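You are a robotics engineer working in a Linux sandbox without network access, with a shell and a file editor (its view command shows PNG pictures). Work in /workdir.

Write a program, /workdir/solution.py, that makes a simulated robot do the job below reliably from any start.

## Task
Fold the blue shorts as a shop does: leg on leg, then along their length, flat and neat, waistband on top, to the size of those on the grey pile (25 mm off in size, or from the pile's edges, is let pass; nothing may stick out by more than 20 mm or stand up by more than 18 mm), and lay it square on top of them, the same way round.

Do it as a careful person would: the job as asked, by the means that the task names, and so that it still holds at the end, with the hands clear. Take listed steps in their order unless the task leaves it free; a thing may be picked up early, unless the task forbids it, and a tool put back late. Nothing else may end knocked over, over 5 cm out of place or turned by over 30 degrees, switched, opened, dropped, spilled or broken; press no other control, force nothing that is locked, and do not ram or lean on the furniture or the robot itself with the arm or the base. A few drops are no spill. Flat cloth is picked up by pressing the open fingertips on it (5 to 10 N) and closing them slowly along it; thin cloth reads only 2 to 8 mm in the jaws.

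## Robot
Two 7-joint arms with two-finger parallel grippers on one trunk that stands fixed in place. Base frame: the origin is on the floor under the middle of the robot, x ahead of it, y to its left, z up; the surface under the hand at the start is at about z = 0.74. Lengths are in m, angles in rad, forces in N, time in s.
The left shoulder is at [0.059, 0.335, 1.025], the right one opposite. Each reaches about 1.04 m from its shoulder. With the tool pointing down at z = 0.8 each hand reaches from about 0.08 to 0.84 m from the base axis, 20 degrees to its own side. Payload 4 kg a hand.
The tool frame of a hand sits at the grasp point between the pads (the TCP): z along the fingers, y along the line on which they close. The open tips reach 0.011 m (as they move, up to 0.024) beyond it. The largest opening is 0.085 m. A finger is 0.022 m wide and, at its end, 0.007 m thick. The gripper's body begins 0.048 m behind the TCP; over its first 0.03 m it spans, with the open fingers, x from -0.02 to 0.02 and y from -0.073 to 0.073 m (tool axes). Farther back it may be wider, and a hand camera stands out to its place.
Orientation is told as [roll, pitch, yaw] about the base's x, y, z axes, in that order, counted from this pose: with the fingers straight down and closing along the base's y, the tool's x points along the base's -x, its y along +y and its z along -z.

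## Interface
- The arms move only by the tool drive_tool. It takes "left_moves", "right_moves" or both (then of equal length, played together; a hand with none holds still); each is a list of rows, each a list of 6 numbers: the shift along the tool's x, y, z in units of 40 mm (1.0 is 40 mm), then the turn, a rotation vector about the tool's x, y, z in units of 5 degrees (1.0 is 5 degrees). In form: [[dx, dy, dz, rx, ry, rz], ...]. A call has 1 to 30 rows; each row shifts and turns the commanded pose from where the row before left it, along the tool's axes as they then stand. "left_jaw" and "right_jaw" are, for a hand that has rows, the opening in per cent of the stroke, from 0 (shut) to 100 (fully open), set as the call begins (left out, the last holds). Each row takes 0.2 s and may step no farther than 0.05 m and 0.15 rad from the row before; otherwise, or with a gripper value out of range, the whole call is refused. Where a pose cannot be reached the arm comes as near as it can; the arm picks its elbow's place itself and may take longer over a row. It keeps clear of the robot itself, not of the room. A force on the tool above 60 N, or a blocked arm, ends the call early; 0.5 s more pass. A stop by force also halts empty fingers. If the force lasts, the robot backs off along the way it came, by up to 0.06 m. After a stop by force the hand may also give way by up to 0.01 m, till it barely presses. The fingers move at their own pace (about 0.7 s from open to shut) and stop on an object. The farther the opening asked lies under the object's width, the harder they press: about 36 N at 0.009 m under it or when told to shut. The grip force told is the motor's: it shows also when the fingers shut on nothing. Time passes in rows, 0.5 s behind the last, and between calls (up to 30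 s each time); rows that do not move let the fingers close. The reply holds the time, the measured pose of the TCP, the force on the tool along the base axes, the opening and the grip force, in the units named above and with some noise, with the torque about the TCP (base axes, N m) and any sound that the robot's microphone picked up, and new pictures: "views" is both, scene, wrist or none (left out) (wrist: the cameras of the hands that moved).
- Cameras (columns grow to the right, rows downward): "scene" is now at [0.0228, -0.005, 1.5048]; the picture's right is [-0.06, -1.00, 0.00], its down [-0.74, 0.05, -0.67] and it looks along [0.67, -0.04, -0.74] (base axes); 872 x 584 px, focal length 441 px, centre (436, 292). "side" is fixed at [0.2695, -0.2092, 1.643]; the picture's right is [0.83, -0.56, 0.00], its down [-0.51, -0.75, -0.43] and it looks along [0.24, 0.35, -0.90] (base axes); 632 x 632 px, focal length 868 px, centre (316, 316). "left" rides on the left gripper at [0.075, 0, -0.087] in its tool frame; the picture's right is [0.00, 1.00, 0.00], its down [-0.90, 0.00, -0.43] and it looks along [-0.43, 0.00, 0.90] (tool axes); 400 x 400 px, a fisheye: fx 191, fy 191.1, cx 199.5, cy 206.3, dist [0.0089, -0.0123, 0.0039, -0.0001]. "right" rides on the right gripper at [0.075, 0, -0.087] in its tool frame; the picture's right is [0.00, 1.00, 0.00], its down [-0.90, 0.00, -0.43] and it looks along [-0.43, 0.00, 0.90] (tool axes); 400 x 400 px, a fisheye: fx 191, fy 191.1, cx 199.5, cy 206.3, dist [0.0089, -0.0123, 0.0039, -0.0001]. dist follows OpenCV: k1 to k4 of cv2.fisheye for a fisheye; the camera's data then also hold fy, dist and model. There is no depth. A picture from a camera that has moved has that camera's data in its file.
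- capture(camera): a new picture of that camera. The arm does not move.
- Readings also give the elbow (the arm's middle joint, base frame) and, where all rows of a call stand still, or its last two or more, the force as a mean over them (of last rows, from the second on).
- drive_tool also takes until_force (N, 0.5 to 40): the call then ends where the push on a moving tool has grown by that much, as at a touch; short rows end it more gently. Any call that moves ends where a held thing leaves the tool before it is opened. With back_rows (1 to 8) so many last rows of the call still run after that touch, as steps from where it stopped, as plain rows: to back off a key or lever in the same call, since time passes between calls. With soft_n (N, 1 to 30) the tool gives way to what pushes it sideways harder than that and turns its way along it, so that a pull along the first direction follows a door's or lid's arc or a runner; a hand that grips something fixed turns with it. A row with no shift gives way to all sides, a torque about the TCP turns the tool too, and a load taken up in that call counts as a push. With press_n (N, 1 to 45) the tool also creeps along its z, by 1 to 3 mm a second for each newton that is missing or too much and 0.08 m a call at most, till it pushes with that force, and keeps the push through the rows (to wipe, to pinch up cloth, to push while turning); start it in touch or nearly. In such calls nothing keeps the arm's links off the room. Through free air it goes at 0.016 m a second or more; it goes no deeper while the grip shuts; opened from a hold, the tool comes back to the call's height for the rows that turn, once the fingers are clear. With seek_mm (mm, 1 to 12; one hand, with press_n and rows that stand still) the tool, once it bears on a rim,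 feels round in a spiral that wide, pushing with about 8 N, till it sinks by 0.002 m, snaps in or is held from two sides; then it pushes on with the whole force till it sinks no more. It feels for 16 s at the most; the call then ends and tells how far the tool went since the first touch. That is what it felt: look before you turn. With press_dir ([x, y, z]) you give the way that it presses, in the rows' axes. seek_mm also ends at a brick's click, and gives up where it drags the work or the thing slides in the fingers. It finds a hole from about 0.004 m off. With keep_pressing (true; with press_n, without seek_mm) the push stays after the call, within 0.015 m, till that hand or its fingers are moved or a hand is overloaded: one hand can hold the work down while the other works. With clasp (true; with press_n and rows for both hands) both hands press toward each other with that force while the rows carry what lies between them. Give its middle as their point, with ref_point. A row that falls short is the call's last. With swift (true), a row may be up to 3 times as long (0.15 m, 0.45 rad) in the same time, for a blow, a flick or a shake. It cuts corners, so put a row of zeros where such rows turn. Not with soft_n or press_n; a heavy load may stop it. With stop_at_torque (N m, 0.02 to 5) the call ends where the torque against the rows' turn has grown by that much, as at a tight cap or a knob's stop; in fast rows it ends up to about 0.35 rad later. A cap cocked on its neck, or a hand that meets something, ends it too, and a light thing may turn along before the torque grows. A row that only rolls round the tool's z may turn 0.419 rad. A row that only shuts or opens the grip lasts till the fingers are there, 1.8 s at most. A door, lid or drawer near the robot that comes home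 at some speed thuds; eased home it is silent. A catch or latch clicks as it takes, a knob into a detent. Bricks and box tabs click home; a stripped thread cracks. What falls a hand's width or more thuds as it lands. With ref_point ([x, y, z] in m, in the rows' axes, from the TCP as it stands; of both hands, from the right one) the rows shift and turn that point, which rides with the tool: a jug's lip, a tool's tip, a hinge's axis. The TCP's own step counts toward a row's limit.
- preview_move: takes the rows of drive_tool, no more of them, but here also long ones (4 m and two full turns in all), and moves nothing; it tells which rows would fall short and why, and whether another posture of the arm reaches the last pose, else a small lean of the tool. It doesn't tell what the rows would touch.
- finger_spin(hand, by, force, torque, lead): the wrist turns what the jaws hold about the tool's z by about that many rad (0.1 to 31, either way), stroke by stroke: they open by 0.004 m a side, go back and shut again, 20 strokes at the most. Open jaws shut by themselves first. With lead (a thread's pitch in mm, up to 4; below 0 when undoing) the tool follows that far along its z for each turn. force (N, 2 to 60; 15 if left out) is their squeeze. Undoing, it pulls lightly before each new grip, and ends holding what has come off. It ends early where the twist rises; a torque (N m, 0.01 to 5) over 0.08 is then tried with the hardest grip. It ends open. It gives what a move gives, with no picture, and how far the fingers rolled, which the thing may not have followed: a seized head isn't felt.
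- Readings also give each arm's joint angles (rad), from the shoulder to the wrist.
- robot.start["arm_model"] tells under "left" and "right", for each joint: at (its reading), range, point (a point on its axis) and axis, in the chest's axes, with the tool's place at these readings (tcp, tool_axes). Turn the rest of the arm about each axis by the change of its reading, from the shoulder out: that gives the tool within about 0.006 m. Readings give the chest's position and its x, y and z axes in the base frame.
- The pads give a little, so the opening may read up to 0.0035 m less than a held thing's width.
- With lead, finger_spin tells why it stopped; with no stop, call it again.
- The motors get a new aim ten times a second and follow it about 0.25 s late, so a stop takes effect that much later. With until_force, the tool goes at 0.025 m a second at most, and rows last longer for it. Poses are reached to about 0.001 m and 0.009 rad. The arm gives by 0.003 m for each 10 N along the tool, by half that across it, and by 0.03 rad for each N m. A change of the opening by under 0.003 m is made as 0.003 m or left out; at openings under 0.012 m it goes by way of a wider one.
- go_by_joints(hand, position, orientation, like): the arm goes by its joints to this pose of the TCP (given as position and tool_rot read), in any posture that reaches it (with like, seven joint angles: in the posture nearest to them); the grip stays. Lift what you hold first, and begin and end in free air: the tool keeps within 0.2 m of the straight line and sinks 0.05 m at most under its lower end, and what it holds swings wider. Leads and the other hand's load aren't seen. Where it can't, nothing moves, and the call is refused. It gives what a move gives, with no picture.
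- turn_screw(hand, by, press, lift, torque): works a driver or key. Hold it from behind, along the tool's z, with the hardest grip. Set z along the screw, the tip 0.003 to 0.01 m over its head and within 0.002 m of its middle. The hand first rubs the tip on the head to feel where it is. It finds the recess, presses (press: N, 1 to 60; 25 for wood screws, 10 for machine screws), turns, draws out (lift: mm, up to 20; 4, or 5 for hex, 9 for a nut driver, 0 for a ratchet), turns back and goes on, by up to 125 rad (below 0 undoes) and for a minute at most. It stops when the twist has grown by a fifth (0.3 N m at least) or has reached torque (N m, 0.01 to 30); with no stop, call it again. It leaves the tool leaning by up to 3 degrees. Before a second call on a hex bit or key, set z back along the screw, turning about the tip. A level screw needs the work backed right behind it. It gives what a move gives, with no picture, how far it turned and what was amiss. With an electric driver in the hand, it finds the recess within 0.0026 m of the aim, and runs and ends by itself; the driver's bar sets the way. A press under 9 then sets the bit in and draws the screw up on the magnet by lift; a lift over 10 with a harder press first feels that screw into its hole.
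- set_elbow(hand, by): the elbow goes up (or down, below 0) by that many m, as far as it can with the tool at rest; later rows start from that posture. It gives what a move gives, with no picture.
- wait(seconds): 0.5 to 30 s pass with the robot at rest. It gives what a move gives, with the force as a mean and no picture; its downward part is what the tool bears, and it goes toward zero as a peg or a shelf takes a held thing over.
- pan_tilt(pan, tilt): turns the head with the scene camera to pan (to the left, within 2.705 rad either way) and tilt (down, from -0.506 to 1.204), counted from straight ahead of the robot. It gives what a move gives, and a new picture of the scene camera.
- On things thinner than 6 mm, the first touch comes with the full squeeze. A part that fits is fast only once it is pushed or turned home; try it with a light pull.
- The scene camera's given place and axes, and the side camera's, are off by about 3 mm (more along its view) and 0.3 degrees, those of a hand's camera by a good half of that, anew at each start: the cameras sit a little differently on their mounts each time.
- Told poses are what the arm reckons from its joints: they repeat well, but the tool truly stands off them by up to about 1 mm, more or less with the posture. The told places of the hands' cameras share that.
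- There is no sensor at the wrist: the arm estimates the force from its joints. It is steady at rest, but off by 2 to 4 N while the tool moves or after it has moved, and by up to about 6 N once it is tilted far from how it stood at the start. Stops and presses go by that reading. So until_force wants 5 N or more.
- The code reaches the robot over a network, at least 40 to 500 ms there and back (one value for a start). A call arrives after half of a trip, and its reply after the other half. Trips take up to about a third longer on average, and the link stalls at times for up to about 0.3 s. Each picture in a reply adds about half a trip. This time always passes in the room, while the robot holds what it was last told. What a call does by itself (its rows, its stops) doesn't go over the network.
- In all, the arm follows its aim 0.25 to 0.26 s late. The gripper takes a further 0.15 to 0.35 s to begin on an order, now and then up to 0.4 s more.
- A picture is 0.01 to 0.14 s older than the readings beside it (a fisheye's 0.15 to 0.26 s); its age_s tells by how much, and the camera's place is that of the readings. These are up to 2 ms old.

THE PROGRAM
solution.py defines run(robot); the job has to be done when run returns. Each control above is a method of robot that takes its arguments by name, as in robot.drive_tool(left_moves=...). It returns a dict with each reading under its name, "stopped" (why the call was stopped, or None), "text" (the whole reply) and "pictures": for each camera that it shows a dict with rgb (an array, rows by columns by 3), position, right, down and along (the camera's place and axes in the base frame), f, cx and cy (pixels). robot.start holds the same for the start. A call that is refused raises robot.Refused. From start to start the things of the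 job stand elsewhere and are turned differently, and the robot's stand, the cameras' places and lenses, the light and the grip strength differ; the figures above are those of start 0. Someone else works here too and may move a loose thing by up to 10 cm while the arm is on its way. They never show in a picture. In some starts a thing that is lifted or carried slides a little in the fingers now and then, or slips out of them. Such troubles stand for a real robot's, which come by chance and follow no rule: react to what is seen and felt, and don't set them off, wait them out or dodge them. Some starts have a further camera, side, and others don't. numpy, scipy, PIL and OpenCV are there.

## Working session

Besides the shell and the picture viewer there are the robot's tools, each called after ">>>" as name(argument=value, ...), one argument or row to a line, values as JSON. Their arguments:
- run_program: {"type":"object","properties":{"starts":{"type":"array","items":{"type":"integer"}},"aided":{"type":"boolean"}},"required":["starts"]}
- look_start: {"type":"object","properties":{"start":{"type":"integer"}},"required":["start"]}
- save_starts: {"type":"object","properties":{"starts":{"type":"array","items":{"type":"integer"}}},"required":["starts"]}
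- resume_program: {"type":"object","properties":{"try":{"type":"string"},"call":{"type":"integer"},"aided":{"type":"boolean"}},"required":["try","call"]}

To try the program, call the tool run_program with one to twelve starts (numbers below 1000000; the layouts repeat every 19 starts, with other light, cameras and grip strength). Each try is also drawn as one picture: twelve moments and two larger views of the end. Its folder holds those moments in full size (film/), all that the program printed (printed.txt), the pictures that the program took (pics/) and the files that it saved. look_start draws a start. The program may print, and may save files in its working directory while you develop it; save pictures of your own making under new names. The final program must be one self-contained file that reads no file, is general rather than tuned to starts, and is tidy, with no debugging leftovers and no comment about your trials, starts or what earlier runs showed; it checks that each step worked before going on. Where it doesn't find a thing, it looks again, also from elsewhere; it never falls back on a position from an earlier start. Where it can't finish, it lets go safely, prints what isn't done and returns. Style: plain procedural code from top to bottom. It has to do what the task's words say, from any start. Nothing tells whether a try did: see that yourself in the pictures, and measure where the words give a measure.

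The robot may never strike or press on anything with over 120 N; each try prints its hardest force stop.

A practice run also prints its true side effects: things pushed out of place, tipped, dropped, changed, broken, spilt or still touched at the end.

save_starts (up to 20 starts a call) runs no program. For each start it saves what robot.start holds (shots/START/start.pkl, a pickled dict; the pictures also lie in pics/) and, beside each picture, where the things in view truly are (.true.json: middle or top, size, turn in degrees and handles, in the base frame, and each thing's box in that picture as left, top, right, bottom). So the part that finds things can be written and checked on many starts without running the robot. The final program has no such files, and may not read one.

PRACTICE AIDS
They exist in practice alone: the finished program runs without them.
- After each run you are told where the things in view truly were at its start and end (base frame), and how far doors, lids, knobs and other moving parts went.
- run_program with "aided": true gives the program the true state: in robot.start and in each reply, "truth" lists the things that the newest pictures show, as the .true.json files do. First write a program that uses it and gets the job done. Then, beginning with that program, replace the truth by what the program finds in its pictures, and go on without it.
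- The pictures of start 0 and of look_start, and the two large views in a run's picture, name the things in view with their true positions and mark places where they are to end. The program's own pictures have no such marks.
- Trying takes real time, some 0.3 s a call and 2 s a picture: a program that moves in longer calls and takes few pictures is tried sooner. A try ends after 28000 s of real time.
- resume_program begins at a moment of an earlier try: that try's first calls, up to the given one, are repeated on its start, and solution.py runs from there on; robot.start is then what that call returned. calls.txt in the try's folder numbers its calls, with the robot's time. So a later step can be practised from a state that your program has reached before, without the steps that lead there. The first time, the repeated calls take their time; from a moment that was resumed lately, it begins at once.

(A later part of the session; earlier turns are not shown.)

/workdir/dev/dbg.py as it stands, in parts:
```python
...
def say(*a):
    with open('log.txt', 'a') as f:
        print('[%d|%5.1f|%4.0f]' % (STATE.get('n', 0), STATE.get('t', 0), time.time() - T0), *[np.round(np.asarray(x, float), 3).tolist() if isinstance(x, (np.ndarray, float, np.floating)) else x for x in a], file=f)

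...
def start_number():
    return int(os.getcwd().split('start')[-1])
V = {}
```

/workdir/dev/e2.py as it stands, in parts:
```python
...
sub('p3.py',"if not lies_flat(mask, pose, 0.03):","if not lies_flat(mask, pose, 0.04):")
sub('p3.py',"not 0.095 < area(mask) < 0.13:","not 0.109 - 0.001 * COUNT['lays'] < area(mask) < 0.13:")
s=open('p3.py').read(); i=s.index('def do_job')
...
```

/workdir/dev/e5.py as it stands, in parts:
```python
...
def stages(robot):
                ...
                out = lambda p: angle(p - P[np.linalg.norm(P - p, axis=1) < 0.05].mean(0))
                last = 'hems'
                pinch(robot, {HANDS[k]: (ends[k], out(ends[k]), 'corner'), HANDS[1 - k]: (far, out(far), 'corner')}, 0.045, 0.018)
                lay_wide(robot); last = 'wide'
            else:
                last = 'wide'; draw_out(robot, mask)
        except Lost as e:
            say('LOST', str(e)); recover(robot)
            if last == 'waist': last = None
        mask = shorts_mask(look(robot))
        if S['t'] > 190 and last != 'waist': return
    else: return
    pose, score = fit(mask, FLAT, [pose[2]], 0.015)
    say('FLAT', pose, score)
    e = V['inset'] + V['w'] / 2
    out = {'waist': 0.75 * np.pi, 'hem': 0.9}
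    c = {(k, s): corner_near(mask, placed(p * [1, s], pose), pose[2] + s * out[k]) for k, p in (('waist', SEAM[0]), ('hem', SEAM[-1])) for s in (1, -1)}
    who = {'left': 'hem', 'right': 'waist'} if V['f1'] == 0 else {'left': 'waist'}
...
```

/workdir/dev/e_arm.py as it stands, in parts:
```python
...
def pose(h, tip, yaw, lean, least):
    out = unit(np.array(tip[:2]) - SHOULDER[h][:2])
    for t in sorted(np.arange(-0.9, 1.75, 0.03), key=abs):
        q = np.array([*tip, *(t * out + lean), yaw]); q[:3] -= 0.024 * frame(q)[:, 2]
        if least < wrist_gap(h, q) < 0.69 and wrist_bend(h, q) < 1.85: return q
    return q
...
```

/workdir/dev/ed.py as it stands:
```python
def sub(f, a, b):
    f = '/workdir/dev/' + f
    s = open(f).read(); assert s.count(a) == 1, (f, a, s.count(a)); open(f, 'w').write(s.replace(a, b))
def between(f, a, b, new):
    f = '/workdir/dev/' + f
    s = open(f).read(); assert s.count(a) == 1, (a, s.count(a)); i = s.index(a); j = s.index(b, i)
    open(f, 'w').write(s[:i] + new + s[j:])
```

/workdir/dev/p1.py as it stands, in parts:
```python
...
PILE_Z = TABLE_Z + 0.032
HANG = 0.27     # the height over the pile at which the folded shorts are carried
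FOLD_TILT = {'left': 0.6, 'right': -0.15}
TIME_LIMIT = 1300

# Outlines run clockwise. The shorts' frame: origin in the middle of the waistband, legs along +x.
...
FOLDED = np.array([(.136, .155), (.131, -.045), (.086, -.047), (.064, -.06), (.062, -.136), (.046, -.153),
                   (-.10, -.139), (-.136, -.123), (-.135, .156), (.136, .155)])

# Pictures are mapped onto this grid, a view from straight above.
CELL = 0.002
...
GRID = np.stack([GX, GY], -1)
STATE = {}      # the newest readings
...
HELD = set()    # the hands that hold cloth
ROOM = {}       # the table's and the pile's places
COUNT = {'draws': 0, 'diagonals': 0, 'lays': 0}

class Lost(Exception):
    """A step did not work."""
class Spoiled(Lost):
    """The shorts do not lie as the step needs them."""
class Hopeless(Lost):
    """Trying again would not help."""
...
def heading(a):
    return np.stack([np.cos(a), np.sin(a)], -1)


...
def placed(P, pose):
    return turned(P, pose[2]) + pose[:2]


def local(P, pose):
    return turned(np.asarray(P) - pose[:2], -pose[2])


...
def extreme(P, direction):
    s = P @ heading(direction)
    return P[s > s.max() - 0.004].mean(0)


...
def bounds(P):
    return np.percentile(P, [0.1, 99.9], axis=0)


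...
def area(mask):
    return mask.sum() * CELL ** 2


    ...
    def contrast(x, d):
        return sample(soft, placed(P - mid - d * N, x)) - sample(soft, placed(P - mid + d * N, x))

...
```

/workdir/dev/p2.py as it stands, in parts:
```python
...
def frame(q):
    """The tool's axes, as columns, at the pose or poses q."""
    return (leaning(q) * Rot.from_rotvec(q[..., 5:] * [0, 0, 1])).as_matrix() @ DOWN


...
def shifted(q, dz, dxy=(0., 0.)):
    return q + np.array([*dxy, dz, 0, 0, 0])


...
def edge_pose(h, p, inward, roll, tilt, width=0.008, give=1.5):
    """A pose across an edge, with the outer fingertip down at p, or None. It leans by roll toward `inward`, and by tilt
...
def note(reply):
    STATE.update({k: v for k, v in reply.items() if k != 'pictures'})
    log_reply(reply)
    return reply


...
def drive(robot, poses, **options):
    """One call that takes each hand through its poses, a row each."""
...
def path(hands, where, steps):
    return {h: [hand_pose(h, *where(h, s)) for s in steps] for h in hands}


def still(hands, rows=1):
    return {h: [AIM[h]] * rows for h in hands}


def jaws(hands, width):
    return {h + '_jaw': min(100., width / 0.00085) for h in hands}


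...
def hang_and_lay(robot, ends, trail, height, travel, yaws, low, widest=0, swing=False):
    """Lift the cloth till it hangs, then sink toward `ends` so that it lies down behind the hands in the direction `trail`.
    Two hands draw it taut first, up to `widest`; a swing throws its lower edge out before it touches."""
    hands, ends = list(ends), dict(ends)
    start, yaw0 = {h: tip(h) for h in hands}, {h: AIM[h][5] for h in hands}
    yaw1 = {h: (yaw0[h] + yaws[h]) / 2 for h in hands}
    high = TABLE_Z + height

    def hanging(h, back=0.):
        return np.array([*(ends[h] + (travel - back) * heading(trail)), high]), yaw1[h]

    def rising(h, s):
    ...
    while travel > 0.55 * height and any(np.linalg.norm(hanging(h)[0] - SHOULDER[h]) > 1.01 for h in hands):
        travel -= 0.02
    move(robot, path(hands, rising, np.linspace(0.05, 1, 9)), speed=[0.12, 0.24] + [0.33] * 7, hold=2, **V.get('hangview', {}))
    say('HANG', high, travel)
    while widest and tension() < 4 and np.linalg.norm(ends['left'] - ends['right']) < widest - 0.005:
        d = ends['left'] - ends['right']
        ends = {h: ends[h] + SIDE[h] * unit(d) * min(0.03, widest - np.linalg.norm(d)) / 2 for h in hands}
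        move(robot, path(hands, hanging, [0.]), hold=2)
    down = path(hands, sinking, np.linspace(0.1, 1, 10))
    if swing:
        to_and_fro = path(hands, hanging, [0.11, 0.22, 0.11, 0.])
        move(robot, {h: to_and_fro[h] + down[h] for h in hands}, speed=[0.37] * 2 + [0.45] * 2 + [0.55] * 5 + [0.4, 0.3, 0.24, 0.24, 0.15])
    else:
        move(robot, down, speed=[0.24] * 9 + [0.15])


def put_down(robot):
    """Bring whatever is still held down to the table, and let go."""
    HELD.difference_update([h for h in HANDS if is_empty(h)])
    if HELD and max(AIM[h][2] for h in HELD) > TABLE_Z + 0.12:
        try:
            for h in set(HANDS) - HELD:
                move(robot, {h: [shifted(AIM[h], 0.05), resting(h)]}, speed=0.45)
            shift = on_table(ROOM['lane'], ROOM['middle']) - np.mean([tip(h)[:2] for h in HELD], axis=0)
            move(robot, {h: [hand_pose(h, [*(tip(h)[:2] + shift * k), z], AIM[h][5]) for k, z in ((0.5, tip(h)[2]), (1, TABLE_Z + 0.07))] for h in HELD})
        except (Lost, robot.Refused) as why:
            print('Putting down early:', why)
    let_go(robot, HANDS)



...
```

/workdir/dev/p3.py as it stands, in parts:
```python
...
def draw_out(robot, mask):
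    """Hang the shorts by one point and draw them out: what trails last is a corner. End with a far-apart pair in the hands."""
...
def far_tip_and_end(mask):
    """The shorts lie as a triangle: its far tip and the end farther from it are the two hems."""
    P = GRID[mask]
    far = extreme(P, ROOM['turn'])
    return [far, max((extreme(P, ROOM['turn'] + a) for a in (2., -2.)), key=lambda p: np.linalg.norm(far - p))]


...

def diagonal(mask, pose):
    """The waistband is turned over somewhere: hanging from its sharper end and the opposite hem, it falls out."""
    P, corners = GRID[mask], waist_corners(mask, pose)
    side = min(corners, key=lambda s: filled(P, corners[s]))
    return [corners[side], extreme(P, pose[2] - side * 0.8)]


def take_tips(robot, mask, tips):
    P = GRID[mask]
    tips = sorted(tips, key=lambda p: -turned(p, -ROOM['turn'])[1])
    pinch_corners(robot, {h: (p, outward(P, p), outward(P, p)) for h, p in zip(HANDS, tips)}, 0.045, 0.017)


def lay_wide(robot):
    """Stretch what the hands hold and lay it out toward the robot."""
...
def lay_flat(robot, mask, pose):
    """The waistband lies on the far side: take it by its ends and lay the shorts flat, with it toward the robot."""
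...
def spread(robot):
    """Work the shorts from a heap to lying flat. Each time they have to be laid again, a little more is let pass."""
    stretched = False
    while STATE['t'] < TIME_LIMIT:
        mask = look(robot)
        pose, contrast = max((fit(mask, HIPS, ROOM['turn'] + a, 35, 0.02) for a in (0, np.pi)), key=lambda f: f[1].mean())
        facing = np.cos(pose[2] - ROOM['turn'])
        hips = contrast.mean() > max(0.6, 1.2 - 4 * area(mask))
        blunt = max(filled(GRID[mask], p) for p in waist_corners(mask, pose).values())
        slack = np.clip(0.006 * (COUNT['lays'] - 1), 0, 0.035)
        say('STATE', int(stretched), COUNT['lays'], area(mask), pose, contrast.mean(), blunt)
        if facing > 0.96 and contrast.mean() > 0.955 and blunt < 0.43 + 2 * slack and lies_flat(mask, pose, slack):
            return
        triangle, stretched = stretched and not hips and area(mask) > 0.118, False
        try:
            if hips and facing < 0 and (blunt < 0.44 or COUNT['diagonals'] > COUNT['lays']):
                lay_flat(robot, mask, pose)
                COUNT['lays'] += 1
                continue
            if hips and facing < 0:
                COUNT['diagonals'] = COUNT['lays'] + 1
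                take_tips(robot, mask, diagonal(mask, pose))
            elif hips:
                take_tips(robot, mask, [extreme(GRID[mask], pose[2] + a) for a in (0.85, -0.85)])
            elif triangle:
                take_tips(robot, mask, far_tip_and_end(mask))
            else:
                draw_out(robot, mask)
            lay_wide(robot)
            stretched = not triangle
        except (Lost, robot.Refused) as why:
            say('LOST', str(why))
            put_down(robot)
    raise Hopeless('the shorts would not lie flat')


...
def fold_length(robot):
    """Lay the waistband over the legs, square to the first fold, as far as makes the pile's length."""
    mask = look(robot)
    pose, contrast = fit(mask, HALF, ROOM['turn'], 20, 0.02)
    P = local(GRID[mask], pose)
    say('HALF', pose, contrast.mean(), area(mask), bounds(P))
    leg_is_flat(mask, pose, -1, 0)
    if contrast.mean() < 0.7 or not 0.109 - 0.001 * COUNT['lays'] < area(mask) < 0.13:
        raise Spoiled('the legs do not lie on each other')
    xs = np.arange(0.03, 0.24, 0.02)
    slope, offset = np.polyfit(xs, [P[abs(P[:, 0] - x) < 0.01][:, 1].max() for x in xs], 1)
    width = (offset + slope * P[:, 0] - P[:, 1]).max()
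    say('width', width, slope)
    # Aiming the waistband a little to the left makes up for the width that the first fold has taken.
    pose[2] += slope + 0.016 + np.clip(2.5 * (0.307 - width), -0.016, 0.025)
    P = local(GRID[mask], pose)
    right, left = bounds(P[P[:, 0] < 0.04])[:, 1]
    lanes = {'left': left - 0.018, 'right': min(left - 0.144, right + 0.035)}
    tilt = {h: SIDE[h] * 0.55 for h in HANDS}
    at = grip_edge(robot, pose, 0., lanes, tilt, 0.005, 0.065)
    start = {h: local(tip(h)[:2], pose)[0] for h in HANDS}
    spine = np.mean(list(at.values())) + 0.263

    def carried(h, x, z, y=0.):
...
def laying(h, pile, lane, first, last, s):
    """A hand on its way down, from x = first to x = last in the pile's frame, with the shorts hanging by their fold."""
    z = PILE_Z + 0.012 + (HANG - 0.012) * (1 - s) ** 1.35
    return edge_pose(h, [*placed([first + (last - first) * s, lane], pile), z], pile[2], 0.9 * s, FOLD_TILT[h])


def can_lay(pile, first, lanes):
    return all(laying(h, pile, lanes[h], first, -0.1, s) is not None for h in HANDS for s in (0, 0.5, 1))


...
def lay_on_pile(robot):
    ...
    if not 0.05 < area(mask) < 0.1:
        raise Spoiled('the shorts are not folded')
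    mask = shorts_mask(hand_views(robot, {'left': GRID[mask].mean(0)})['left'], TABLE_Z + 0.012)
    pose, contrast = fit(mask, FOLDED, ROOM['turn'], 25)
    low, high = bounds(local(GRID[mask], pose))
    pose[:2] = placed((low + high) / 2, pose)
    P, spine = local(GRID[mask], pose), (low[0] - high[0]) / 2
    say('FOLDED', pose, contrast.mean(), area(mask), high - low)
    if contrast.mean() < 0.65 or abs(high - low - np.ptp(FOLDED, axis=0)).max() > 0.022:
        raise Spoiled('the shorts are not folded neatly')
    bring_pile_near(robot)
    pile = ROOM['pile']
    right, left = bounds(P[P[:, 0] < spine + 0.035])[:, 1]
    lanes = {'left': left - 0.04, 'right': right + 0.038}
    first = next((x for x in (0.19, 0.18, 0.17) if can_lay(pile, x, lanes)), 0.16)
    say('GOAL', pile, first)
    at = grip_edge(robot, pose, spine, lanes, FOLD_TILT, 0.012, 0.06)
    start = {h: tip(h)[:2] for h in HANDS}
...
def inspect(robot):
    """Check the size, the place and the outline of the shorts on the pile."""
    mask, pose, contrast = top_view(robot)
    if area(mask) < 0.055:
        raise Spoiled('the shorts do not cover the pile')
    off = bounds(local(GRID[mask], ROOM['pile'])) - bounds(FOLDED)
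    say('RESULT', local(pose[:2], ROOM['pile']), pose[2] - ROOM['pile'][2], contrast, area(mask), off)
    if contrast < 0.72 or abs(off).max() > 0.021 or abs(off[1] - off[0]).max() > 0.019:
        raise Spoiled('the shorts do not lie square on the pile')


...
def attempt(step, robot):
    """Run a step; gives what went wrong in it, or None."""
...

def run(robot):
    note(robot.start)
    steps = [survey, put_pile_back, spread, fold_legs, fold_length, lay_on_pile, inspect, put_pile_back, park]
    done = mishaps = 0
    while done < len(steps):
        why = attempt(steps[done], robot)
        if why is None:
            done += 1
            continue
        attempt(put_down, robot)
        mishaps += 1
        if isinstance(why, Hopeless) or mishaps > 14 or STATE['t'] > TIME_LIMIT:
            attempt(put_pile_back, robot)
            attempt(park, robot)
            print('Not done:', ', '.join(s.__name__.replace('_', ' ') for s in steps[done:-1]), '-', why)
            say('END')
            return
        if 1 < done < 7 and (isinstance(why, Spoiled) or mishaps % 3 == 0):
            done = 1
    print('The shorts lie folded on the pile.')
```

View /workdir/dev/v.png

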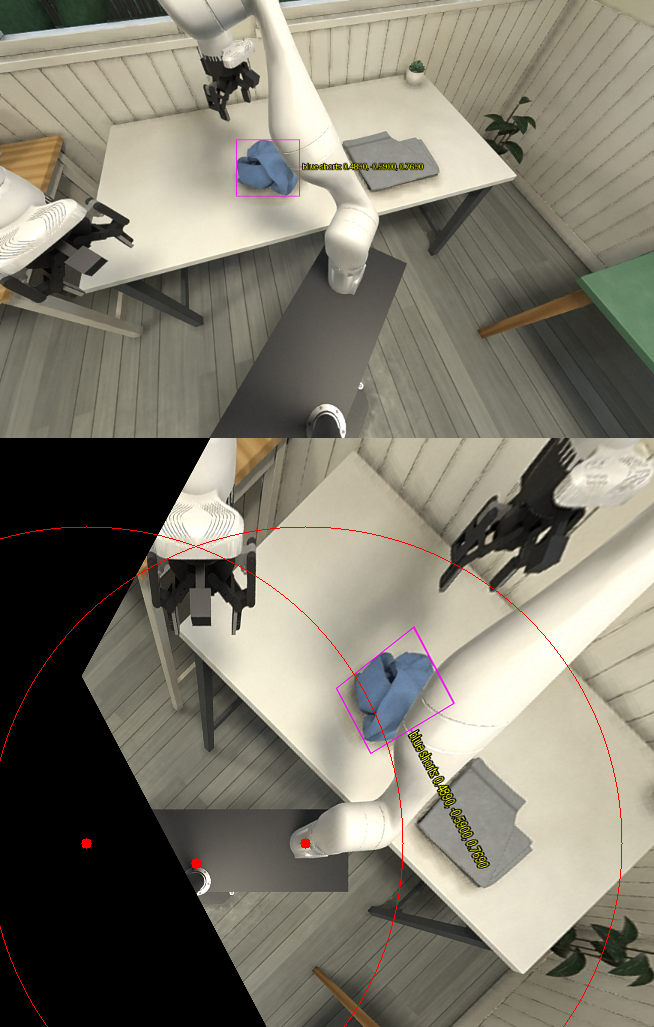

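```bash
cd /workdir/dev; for i in 1 2 3; do cp p$i.py old6_p$i.py; done; cat > e3.py <<'E'
from ed import *
sub('p1.py',"TIME_LIMIT = 1300\n","LAST_RESTART = 1000     # after this time the work is not begun afresh\nTIME_LIMIT = 1400\n")
sub('p1.py',"COUNT = {'draws': 0, 'diagonals': 0, 'lays': 0}","COUNT = {'draws': 0, 'lays': 0}")
sub('p2.py','''Two hands draw it taut first, up to `widest`; a swing throws its lower edge out before it touches."""''',
 '''Two hands draw it taut first, up to `widest`, and shake it out; or a swing throws its lower edge out before it touches."""''')
sub('p2.py','''    def hanging(h, back=0.):
        return np.array([*(ends[h] + (travel - back) * heading(trail)), high]), yaw1[h]
''','''    def hanging(h, back=0., up=0.):
        return np.array([*(ends[h] + (travel - back) * heading(trail)), high + up]), yaw1[h]

    def shaking(h, s):
        return hanging(h, 0.035 * s, 0.12 * s)
''')
sub('p2.py','''    down = path(hands, sinking''','''    if widest and not swing:
        move(robot, path(hands, shaking, [1, 0] * 3), speed=0.64, hold=2)
    down = path(hands, sinking''')
between('p3.py','def diagonal','def take_tips','')
between('p3.py',"            if hips and facing < 0 and (blunt","            elif triangle:",'''            if hips and facing < 0 and (blunt < 0.43 or shaken):
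                lay_flat(robot, mask, pose)
                COUNT['lays'] += 1
                continue
            if hips:
                take_tips(robot, mask, [extreme(GRID[mask], pose[2] + a) for a in (0.85, -0.85)])
''')
sub('p3.py',"    stretched = False\n    while STATE","    last = None\n    while STATE")
sub('p3.py',"say('STATE', int(stretched),","say('STATE', int(last == 'drawn'),")
between('p3.py',"        triangle, stretched = ","        except (Lost, robot.Refused) as why:\n            say('LOST', str(why))",'''        try:
            if hips and facing < 0 and (blunt < 0.43 or last == 'hems'):
                last = 'waistband'
                lay_flat(robot, mask, pose)
                COUNT['lays'] += 1
                continue
            if hips:
                last = 'hems'
                take_tips(robot, mask, [extreme(GRID[mask], pose[2] + a) for a in (0.85, -0.85)])
            elif last in ('drawn', 'hems') and area(mask) > 0.118:
                last = 'triangle'
                take_tips(robot, mask, far_tip_and_end(mask))
            else:
                last = 'drawn'
                draw_out(robot, mask)
            lay_wide(robot)
''')
sub('p3.py',"            say('LOST', str(why))\n","            say('LOST', str(why))\n            last = None\n")
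sub('p3.py',"not 0.109 - 0.001 * COUNT['lays'] < area(mask) < 0.13:","not 0.095 < area(mask) < 0.13:")
sub('p3.py',"    say('width', width, slope)\n","""    say('width', width, slope)
    if (area(mask) < 0.109 or width < 0.285) and STATE['t'] < LAST_RESTART:
        raise Spoiled('the side seam has flopped over')
""")
sub('p3.py',"""    if contrast.mean() < 0.65 or abs(high - low - np.ptp(FOLDED, axis=0)).max() > 0.022:
""","""    if contrast.mean() < 0.65 or abs(high - low - SIZE).max() > (0.022 if STATE['t'] < LAST_RESTART else 0.03):
""")
sub('p1.py',"(-.135, .156), (.136, .155)])\n","(-.135, .156), (.136, .155)])\nSIZE = np.array([0.278, 0.315])\n")
between('p3.py','''    z = PILE_Z + 0.012 + (HANG''','def can_lay','''    z = PILE_Z + 0.012 + (HANG - 0.012) * (1 - s) ** 1.35
    q = edge_pose(h, [*placed([first + (last - first) * s, lane], pile), z], pile[2], 0.9 * s, FOLD_TILT[h])
    # A hand that cannot lean so far stays higher, or its upper finger would drag the shorts along as it leaves.
    return None if q is None else shifted(q, 0.027 * max(0., np.sin(0.85 * s) - abs(frame(q)[2, 1])))


''')
between('p3.py',"    if contrast < 0.72 or abs(off)","        raise Spoiled('the shorts do not lie square",'''    if contrast < 0.72 or abs(pose[2] - ROOM['pile'][2]) > 0.11 or abs(off).max() > 0.021 or abs(high - low - SIZE).max() > 0.023:
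''')
sub('p3.py',"    off = bounds(local(GRID[mask], ROOM['pile'])) - bounds(FOLDED)\n","    low, high = bounds(local(GRID[mask], ROOM['pile']))\n    off = np.array([low + SIZE / 2, high - SIZE / 2])\n")
s=open('p3.py').read(); i=s.index('def run(robot)')
open('p3.py','w').write(s[:i]+'''def run(robot):
    note(robot.start)
    steps = [survey, put_pile_back, spread, fold_legs, fold_length, lay_on_pile, inspect, put_pile_back, park]
    done = failures = restarts = 0
    while done < len(steps):
        why = attempt(steps[done], robot)
        if why is None:
            done, failures = done + 1, 0
            continue
        attempt(put_down, robot)
        failures += 1
        if failures < 4 and not isinstance(why, (Spoiled, Hopeless)):
            continue
        if isinstance(why, Hopeless) or not 2 < done < 7 or restarts > 7 or STATE['t'] > LAST_RESTART:
            attempt(put_pile_back, robot)
            attempt(park, robot)
            print(f"Not done, from the step '{steps[done].__name__}' on: {why}.")
            say('END')
            return
        done, failures, restarts = 1, 0, restarts + 1
    print('The shorts lie folded on the pile.')
''')
E
python3 e3.py; sed -n '/^def spread/,/^# ----/p' p3.py; cat > faults.py <<'E'
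# ---- practice only: let go on purpose, once, to try the ways back
import functools
TIME_LIMIT = 680
LAST_RESTART = 600
FAULTS = {77: ('fold_length', 1, .55, 'left'), 80: ('inspect',), 81: ('lay_on_pile', 2, .8, 'right'), 84: ('lay_on_pile', 3, .5, 'left'), 87: ('lay_on_pile', 2, .8, 'left'),
          91: ('fold_length', 1, .55, 'right'), 79: ('inspect',), 86: ('lay_on_pile',), 89: ('inspect',), 93: ('fold_length',), 82: ('inspect',), 85: ('lay_on_pile', 3, .5, 'right')}
def staged(f):
    @functools.wraps(f)
    def g(robot):
        V.setdefault('fault', FAULTS.get(start_number())); V.update(step=f.__name__, k=0)
        if f.__name__ == 'fold_legs' and STATE['t'] > 600: say('END flat again'); raise Hopeless('enough')
        if V['fault'] == (f.__name__,):
            if f.__name__ == 'inspect':
                try: f(robot)
                except Lost: pass
            V['fault'] = None; say('FAULT'); raise Spoiled('on purpose')
        try: f(robot)
        finally: V['step'] = None
    return g
fold_legs, fold_length, lay_on_pile, inspect = map(staged, (fold_legs, fold_length, lay_on_pile, inspect))
_move2 = move
def move(robot, paths, speed=0.24, **k):
    F = V.get('fault')
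    if F and len(F) > 1 and F[0] == V.get('step') and len(HELD) == 2:
        V['k'] += 1
        if V['k'] == F[1]:
            n = int(F[2] * len(paths['left'])); V['fault'] = None
            _move2(robot, {h: w[:n] for h, w in paths.items()}, speed=speed[:n])
            drive(robot, still([F[3]], 3), **jaws([F[3]], 0.04)); drive(robot, still([F[3]]), **jaws([F[3]], 0))
            say('FAULT'); raise Lost('let go on purpose')
    return _move2(robot, paths, speed=speed, **k)
E
./mk.sh dry0.py; timeout 560 python3 t_dry.py 4 6 10 17 | grep -v CLOSE
```

```text
def spread(robot):
    """Work the shorts from a heap to lying flat. Each time they have to be laid again, a little more is let pass."""
    last = None
    while STATE['t'] < TIME_LIMIT:
        mask = look(robot)
        pose, contrast = max((fit(mask, HIPS, ROOM['turn'] + a, 35, 0.02) for a in (0, np.pi)), key=lambda f: f[1].mean())
        facing = np.cos(pose[2] - ROOM['turn'])
        hips = contrast.mean() > max(0.6, 1.2 - 4 * area(mask))
        blunt = max(filled(GRID[mask], p) for p in waist_corners(mask, pose).values())
        slack = np.clip(0.006 * (COUNT['lays'] - 1), 0, 0.035)
        say('STATE', int(last == 'drawn'), COUNT['lays'], area(mask), pose, contrast.mean(), blunt)
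        if facing > 0.96 and contrast.mean() > 0.955 and blunt < 0.43 + 2 * slack and lies_flat(mask, pose, slack):
            return
        try:
            if hips and facing < 0 and (blunt < 0.43 or last == 'hems'):
                last = 'waistband'
                lay_flat(robot, mask, pose)
                COUNT['lays'] += 1
                continue
            if hips:
                last = 'hems'
                take_tips(robot, mask, [extreme(GRID[mask], pose[2] + a) for a in (0.85, -0.85)])
            elif last in ('drawn', 'hems') and area(mask) > 0.118:
                last = 'triangle'
                take_tips(robot, mask, far_tip_and_end(mask))
            else:
                last = 'drawn'
                draw_out(robot, mask)
            lay_wide(robot)
        except (Lost, robot.Refused) as why:
            say('LOST', str(why))
            last = None
            put_down(robot)
    raise Hopeless('the shorts would not lie flat')


# ---------------------------------------------------------------- folding
The shorts lie folded on the pile.
The shorts lie folded on the pile.
The shorts lie folded on the pile.
The shorts lie folded on the pile.
4 t=141 calls 77
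    [42| 73.8|   2] hem -0.305 0.018 [0.826, -0.204, 0.773, 0.736, -0.517, 0.671]
    [54| 95.7|   2] drawn 0.0 0.018
    [61|111.0|   2] GOAL [0.419, -0.483, -0.017] 0.19
6 t=142 calls 77
    [42| 74.4|   1] hem -0.304 0.018 [0.828, -0.221, 0.772, 0.778, -0.562, 0.683]
    [54| 96.1|   2] drawn 0.0 0.033
    [61|111.6|   2] GOAL [0.514, -0.535, 0.349] 0.19
10 t=174 calls 88
    [42| 76.2|   1] hem -0.303 0.048 [0.923, -0.169, 0.797, 1.036, -0.605, 0.44]
    [54| 98.5|   2] drawn 0.0 0.023
    [61|116.2|   2] PUSH [0.721, -0.601, -0.105] [0.698, -0.451, 0.405]
    [65|127.4|   2] GOAL [0.698, -0.451, 0.405] 0.19
    [87|172.2|   3] BACK [-0.0, -0.0] -0.003 0.995 0.074 [0.271, 0.306]
17 t=145 calls 77
    [42| 75.8|   1] hem -0.304 0.018 [0.825, 0.029, 0.78, 0.39, -0.156, 0.464]
    [54| 97.9|   2] drawn 0.0 0.018
    [61|114.2|   2] GOAL [0.485, -0.107, -0.384] 0.19
```

```bash
cd /workdir; ls dev; cat dev/mk.sh; wc -l dev/p1.py dev/p2.py dev/p3.py; cat dev/faults.py; cat dev/dbg.py
```

```text
abs.py
base.py
cam.py
clear.py
dbg.py
dry.py
dry0.py
e1.py
e2.py
e3.py
e4.py
e5.py
e6.py
e_arm.py
ed.py
ends.py
fake.py
faults.py
lays.py
lg.sh
lib0.py
lib1.py
lib2.py
lib3.py
lim.py
m1.png
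m2.png
marks.py
mk.sh
mont.py
motion.py
old2_p2.py
old2_p3.py
old3_p1.py
old3_p2.py
old3_p3.py
old4_p1.py
old4_p2.py
old4_p3.py
old5_p1.py
old5_p2.py
old5_p3.py
old6_p1.py
old6_p2.py
old6_p3.py
old_p1.py
old_p2.py
old_p3.py
p1.py
p2.py
p3.py
pick.py
queue.json
seq.py
side.py
side2.py
stage.py
t_col.py
t_col2.py
t_dark.py
t_dry.py
t_e5.py
t_far.py
t_fit.py
t_flat.py
t_half.py
t_hips.py
t_lays.py
t_mask.py
t_mask2.py
t_ops.py
t_pile.py
t_pile2.py
t_pile3.py
t_pile4.py
t_rel.py
t_table.py
t_x.py
t_x3.py
v.png
v1.png
v2.png
v3.png
wr.py
x1.py
x2.py
x3.py
x4.py
x5.py
x6.py
#!/bin/bash
# mk.sh EXTRA...: solution.py from the parts, and extra files after them
cd /workdir; cat dev/dbg.py dev/p1.py dev/p2.py dev/p3.py > solution.py
for f in "$@"; do echo >> solution.py; cat dev/$f >> solution.py; done
python3 -c "import ast;ast.parse(open('/workdir/solution.py').read())"
  239 dev/p1.py
  423 dev/p2.py
  384 dev/p3.py
 1046 total
# ---- practice only: let go on purpose, once, to try the ways back
import functools
TIME_LIMIT = 680
LAST_RESTART = 600
FAULTS = {77: ('fold_length', 1, .55, 'left'), 80: ('inspect',), 81: ('lay_on_pile', 2, .8, 'right'), 84: ('lay_on_pile', 3, .5, 'left'), 87: ('lay_on_pile', 2, .8, 'left'),
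          91: ('fold_length', 1, .55, 'right'), 79: ('inspect',), 86: ('lay_on_pile',), 89: ('inspect',), 93: ('fold_length',), 82: ('inspect',), 85: ('lay_on_pile', 3, .5, 'right')}
def staged(f):
    @functools.wraps(f)
    def g(robot):
        V.setdefault('fault', FAULTS.get(start_number())); V.update(step=f.__name__, k=0)
        if f.__name__ == 'fold_legs' and STATE['t'] > 600: say('END flat again'); raise Hopeless('enough')
        if V['fault'] == (f.__name__,):
            if f.__name__ == 'inspect':
                try: f(robot)
                except Lost: pass
            V['fault'] = None; say('FAULT'); raise Spoiled('on purpose')
        try: f(robot)
        finally: V['step'] = None
    return g
fold_legs, fold_length, lay_on_pile, inspect = map(staged, (fold_legs, fold_length, lay_on_pile, inspect))
_move2 = move
def move(robot, paths, speed=0.24, **k):
    F = V.get('fault')
    if F and len(F) > 1 and F[0] == V.get('step') and len(HELD) == 2:
        V['k'] += 1
        if V['k'] == F[1]:
            n = int(F[2] * len(paths['left'])); V['fault'] = None
            _move2(robot, {h: w[:n] for h, w in paths.items()}, speed=speed[:n])
            drive(robot, still([F[3]], 3), **jaws([F[3]], 0.04)); drive(robot, still([F[3]]), **jaws([F[3]], 0))
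            say('FAULT'); raise Lost('let go on purpose')
    return _move2(robot, paths, speed=speed, **k)
import os, time
T0 = time.time()

def say(*a):
    with open('log.txt', 'a') as f:
        print('[%d|%5.1f|%4.0f]' % (STATE.get('n', 0), STATE.get('t', 0), time.time() - T0), *[np.round(np.asarray(x, float), 3).tolist() if isinstance(x, (np.ndarray, float, np.floating)) else x for x in a], file=f)

def log_reply(r):
    STATE['n'] = STATE.get('n', -1) + 1
    if r.get('pictures'):
        say('PIC')
        for o in r.get('truth') or []:
            if 'blue' in o['name']: STATE['T'] = o; say('   TRUTH', o['top_z'], o['lies_open'], o['own_corners'], o['neck'], o['corners'])
            if 'grey' in o['name'] and o['centre'][2] > 0.756: STATE['P'] = np.array([*o['centre'][:2], np.radians(o['yaw'] + 90)])

def log_drive(r, poses, kw):
    say('  drive', len(list(poses.values())[0]), ' '.join('%s=%s' % (k[:7], v if isinstance(v, (str, bool, list)) else round(v)) for k, v in kw.items()), r['stopped'] or '', *[(h[0], np.round(AIM[h], 3).tolist(), r[h + '_force'], r[h + '_gripper_width'], np.round(r[h + '_joint angles'], 1)[[0, 2, 6]].tolist()) for h in poses])
    for l in r['text'].split('\n'):
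        if 'reach' in l or 'sound' in l or 'clear' in l or 'short by' in l: say('     !', l)

class Done(Exception):
    pass

def start_number():
    return int(os.getcwd().split('start')[-1])
V = {}
```

```bash
cd /workdir; cat dev/p1.py
```

```text
import cv2
import numpy as np
from scipy.ndimage import map_coordinates
from scipy.optimize import minimize
from scipy.spatial.transform import Rotation as Rot

HANDS = ('left', 'right')
SIDE = {'left': 1., 'right': -1.}
SHOULDER = {'left': np.array([0.059, 0.335, 1.025]), 'right': np.array([0.059, -0.335, 1.025])}
HEAD = np.array([0.02, 0., 1.5])
DOWN = np.diag([1., -1., -1.])
TABLE_Z = 0.74
PILE_Z = TABLE_Z + 0.032
HANG = 0.27     # the height over the pile at which the folded shorts are carried
FOLD_TILT = {'left': 0.6, 'right': -0.15}
LAST_RESTART = 1000     # after this time the work is not begun afresh
TIME_LIMIT = 1400

# Outlines run clockwise. The shorts' frame: origin in the middle of the waistband, legs along +x.
MIRROR = np.array([1, -1])
SEAM = np.array([(0, .178), (.04, .18), (.10, .212), (.18, .245), (.27, .272), (.455, .305)])
INSEAM = np.array([(.455, .045), (.31, .027), (.282, .016), (.27, 0)])
HIPS = np.vstack([SEAM[4::-1] * MIRROR, SEAM[:5]])
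HALF = np.vstack([[(0, 0)], INSEAM[::-1] * MIRROR, SEAM[::-1] * MIRROR, [(0, 0)]])
# Folded shorts about their middle: waistband at +x, the fold across the legs at -x, the seat at +y.
FOLDED = np.array([(.136, .155), (.131, -.045), (.086, -.047), (.064, -.06), (.062, -.136), (.046, -.153),
                   (-.10, -.139), (-.136, -.123), (-.135, .156), (.136, .155)])
SIZE = np.array([0.278, 0.315])

# Pictures are mapped onto this grid, a view from straight above.
CELL = 0.002
GX, GY = np.meshgrid(np.arange(1.3, 0.0, -CELL), np.arange(1.0, -1.1, -CELL), indexing='ij')
GRID = np.stack([GX, GY], -1)

STATE = {}      # the newest readings
AIM = {}        # each hand's commanded pose: x, y, z, lean toward x, lean toward y, yaw
HELD = set()    # the hands that hold cloth
ROOM = {}       # the table's and the pile's places
COUNT = {'draws': 0, 'lays': 0}


class Lost(Exception):
    """A step did not work."""


class Spoiled(Lost):
    """The shorts do not lie as the step needs them."""


class Hopeless(Lost):
    """Trying again would not help."""


# ---------------------------------------------------------------- plane geometry

def unit(v):
    v = np.asarray(v, float)
    return v / (np.linalg.norm(v, axis=-1, keepdims=True) + 1e-12)


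def heading(a):
    return np.stack([np.cos(a), np.sin(a)], -1)


def angle(v):
    return np.arctan2(v[..., 1], v[..., 0])


def wrap(a):
    return (a + np.pi) % (2 * np.pi) - np.pi


def turned(P, a):
    return np.asarray(P) @ np.array([heading(a), heading(a + np.pi / 2)])


def placed(P, pose):
    return turned(P, pose[2]) + pose[:2]


def local(P, pose):
    return turned(np.asarray(P) - pose[:2], -pose[2])


def on_arc(a, b, s):
    """The pose a share s of the way from a to b, turning evenly."""
    turn = wrap(b[2] - a[2])
    chord = turned(b[:2] - a[:2], (s - 1) * turn / 2) * s * np.sinc(s * turn / (2 * np.pi)) / np.sinc(turn / (2 * np.pi))
    return a + [*chord, s * turn]


def on_table(u, v):
    """The point u away from the robot and v to its left, along the table's edges."""
    return turned([u, v], ROOM['turn'])


def extreme(P, direction):
    s = P @ heading(direction)
    return P[s > s.max() - 0.004].mean(0)


def outward(P, p):
    """The direction in which the tip p of the point set P points."""
    return angle(p - P[np.linalg.norm(P - p, axis=1) < 0.05].mean(0))


def filled(P, p):
    """How much of a small circle round p the point set P fills: a quarter at a square corner."""
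    return (np.linalg.norm(P - p, axis=1) < 0.045).sum() * CELL ** 2 / (np.pi * 0.045 ** 2)


def bounds(P):
    return np.percentile(P, [0.1, 99.9], axis=0)


def inside(outline, p):
    """How far p lies inside the outline; below zero outside."""
    return cv2.pointPolygonTest(outline.astype(np.float32), (float(p[0]), float(p[1])), True)


def floor(p):
    """The height of what bears the cloth at p."""
    return PILE_Z if inside(FOLDED, local(p[:2], ROOM['pile'])) > -0.025 else TABLE_Z


# ---------------------------------------------------------------- seeing

def project(c, P):
    d = np.asarray(P, float) - c['position']
    x, y, z = d @ c['right'], d @ c['down'], d @ c['along']
    if c.get('model') == 'fisheye':
        r = np.hypot(x, y) + 1e-12
        t, k = np.arctan2(r, z), c['dist']
        s = t * (1 + k[0] * t ** 2 + k[1] * t ** 4 + k[2] * t ** 6 + k[3] * t ** 8) / r
        return np.stack([c['cx'] + c['f'] * x * s, c['cy'] + c['fy'] * y * s], -1)
    z = np.maximum(z, 1e-6)
    return np.stack([c['cx'] + c['f'] * x / z, c['cy'] + c['f'] * y / z], -1)


def from_above(c, z, image=None, border=0):
    px = project(c, np.dstack([GRID, np.full_like(GX, z)])).astype(np.float32)
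    return cv2.remap(c['rgb'] if image is None else image, px[..., 0], px[..., 1], cv2.INTER_LINEAR, borderValue=border)


def sample(image, P):
    return map_coordinates(image, [(GX[0, 0] - P[..., 0]) / CELL, (GY[0, 0] - P[..., 1]) / CELL], order=1, mode='nearest')


def area(mask):
    return mask.sum() * CELL ** 2


def blue(c, z):
    """Where the view from above is blue, once the brightest parts of the picture are taken for white."""
    pixels = c['rgb'].reshape(-1, 3)
    white = np.median(pixels[pixels[:, 1] >= np.percentile(pixels[:, 1], 85)], axis=0) + 1
    r, g, b = cv2.split(cv2.GaussianBlur(from_above(c, z), (0, 0), 0.8) * (white.mean() / white))
    return ((b - r) / (b + r + 12) > 0.165) & ((b - g) / (b + g + 12) > 0.06)


def shorts_mask(c, z=TABLE_Z + 0.006):
    """Where the shorts lie: the largest blue patch, and those that a finger in the view may have cut off from it."""
    m = cv2.morphologyEx(blue(c, z).astype(np.uint8), cv2.MORPH_OPEN, np.ones((3, 3), np.uint8))
    n, labels = cv2.connectedComponents(cv2.dilate(m, np.ones((31, 31), np.uint8)))
    return (m > 0) & (labels == np.argmax(np.bincount(labels[m > 0], minlength=n)))


def edge_points(outline):
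    """Points along an outline, and their outward normals."""
    P, N = [], []
    for a, b in zip(outline[:-1], outline[1:]):
        n = max(1, round(np.linalg.norm(b - a) / 0.01))
        P += [a + (b - a) * (i + 0.5) / n for i in range(n)]
        N += [turned(unit(b - a), np.pi / 2)] * n
    return np.array(P), np.array(N)


def fit(image, outline, around, span, reach=0.015):
    """The pose at which the image is brightest inside the outline and darkest outside, and that contrast."""
    P, N = edge_points(outline)
    mid = P.mean(0)
    image = image.astype(np.float32)
    coarse = cv2.GaussianBlur(image, (0, 0), 3)[::4, ::4]
    best = (-np.inf,)
    for a in around + np.radians(np.arange(-span, span + 1, 5)):
        kernel = np.zeros((121, 121), np.float32)
        for sign in (1, -1):
            i, j = np.round(60 - turned(P - mid - sign * reach * N, a) / (4 * CELL)).astype(int).T
            np.add.at(kernel, (i, j), sign / len(P))
        match = cv2.filter2D(coarse, -1, kernel, borderType=cv2.BORDER_REPLICATE)
        i, j = np.unravel_index(match.argmax(), match.shape)
        best = max(best, (match[i, j], *GRID[4 * i, 4 * j], a))
    soft = cv2.GaussianBlur(image, (0, 0), 2)

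    def contrast(x, d):
        return sample(soft, placed(P - mid - d * N, x)) - sample(soft, placed(P - mid + d * N, x))

    simplex = best[1:] + np.vstack([np.zeros(3), np.diag([.008, .008, .04])])
    x = minimize(lambda x: -np.mean([contrast(x, k * reach) for k in (.25, .6, 1)]), simplex[0], method='Nelder-Mead',
                 options={'initial_simplex': simplex, 'xatol': 3e-4}).x
    return np.array([*placed(-mid, x), x[2]]), contrast(x, max(reach, 0.008))


def find_table(c, heap):
    """The table's turn, and where its near and its left edge lie."""
    grey = np.log(cv2.GaussianBlur(c['rgb'].astype(np.float32).mean(2), (0, 0), 1.2) + 8)
    edges = np.hypot(cv2.Sobel(grey, cv2.CV_32F, 1, 0), cv2.Sobel(grey, cv2.CV_32F, 0, 1)) / 8
    edges, grey = from_above(c, TABLE_Z, edges, 1.), from_above(c, TABLE_Z, grey)
    ring = abs(np.linalg.norm(GRID - heap, axis=2) - 0.2) < 0.04
    plain = (edges < 0.018) & (grey > np.percentile(grey[ring], 70) - 0.55)
    n, labels = cv2.connectedComponents(cv2.morphologyEx(plain.astype(np.uint8), cv2.MORPH_OPEN, np.ones((7, 7), np.uint8)), connectivity=4)
    top = labels == 1 + np.argmax(np.bincount(labels[ring], minlength=n)[1:])
    soft = cv2.GaussianBlur(top.astype(np.float32), (0, 0), 3)
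    rim = top & ~cv2.erode(top.astype(np.uint8), np.ones((3, 3), np.uint8)).astype(bool)
    P, N = GRID[rim], -unit(np.dstack([cv2.Sobel(soft, cv2.CV_32F, 0, 1), cv2.Sobel(soft, cv2.CV_32F, 1, 0)])[rim])

    def line(inward, least):
        n = heading(inward)
        votes, at = np.histogram((P - heap)[N @ n > 0.9] @ n, np.arange(-1.2, -least, 0.004))
        votes = np.convolve(votes, [1, 2, 1], 'same')
        return votes.max(), at[votes.argmax()] + 0.002 + heap @ n

    turn = max(np.radians(np.arange(-70, 70, 0.5)), key=lambda a: line(a, 0.1)[0])
    return {'turn': turn, 'near': line(turn, 0.1)[1], 'left': -line(turn - np.pi / 2, 0.25)[1]}


def find_pile(c):
    """The pose of the grey pile in this picture, and how clearly it shows."""
    rgb = from_above(c, PILE_Z - 0.01)
    grey = np.log(rgb.astype(np.float32).mean(2) + 8)
    U = turned(GRID, -ROOM['turn'])
    seen = (abs(U[..., 0] - ROOM['near'] - 0.37) < 0.36) & (abs(U[..., 1] - ROOM['left'] + 0.75) < 0.73) & (rgb.max(2) > 0) & ~blue(c, PILE_Z - 0.01)
    if not seen.any():
        return None, 0.
    dark = np.median(grey[seen]) - grey
    pose, contrast = fit(np.where(seen & (dark < 1.3), np.clip(dark, -0.3, 0.8), 0), FOLDED, ROOM['turn'], 50, 0.006)
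    say('pile', pose, np.percentile(contrast, 30), STATE.get('P'))
    return pose, np.percentile(contrast, 30)
```

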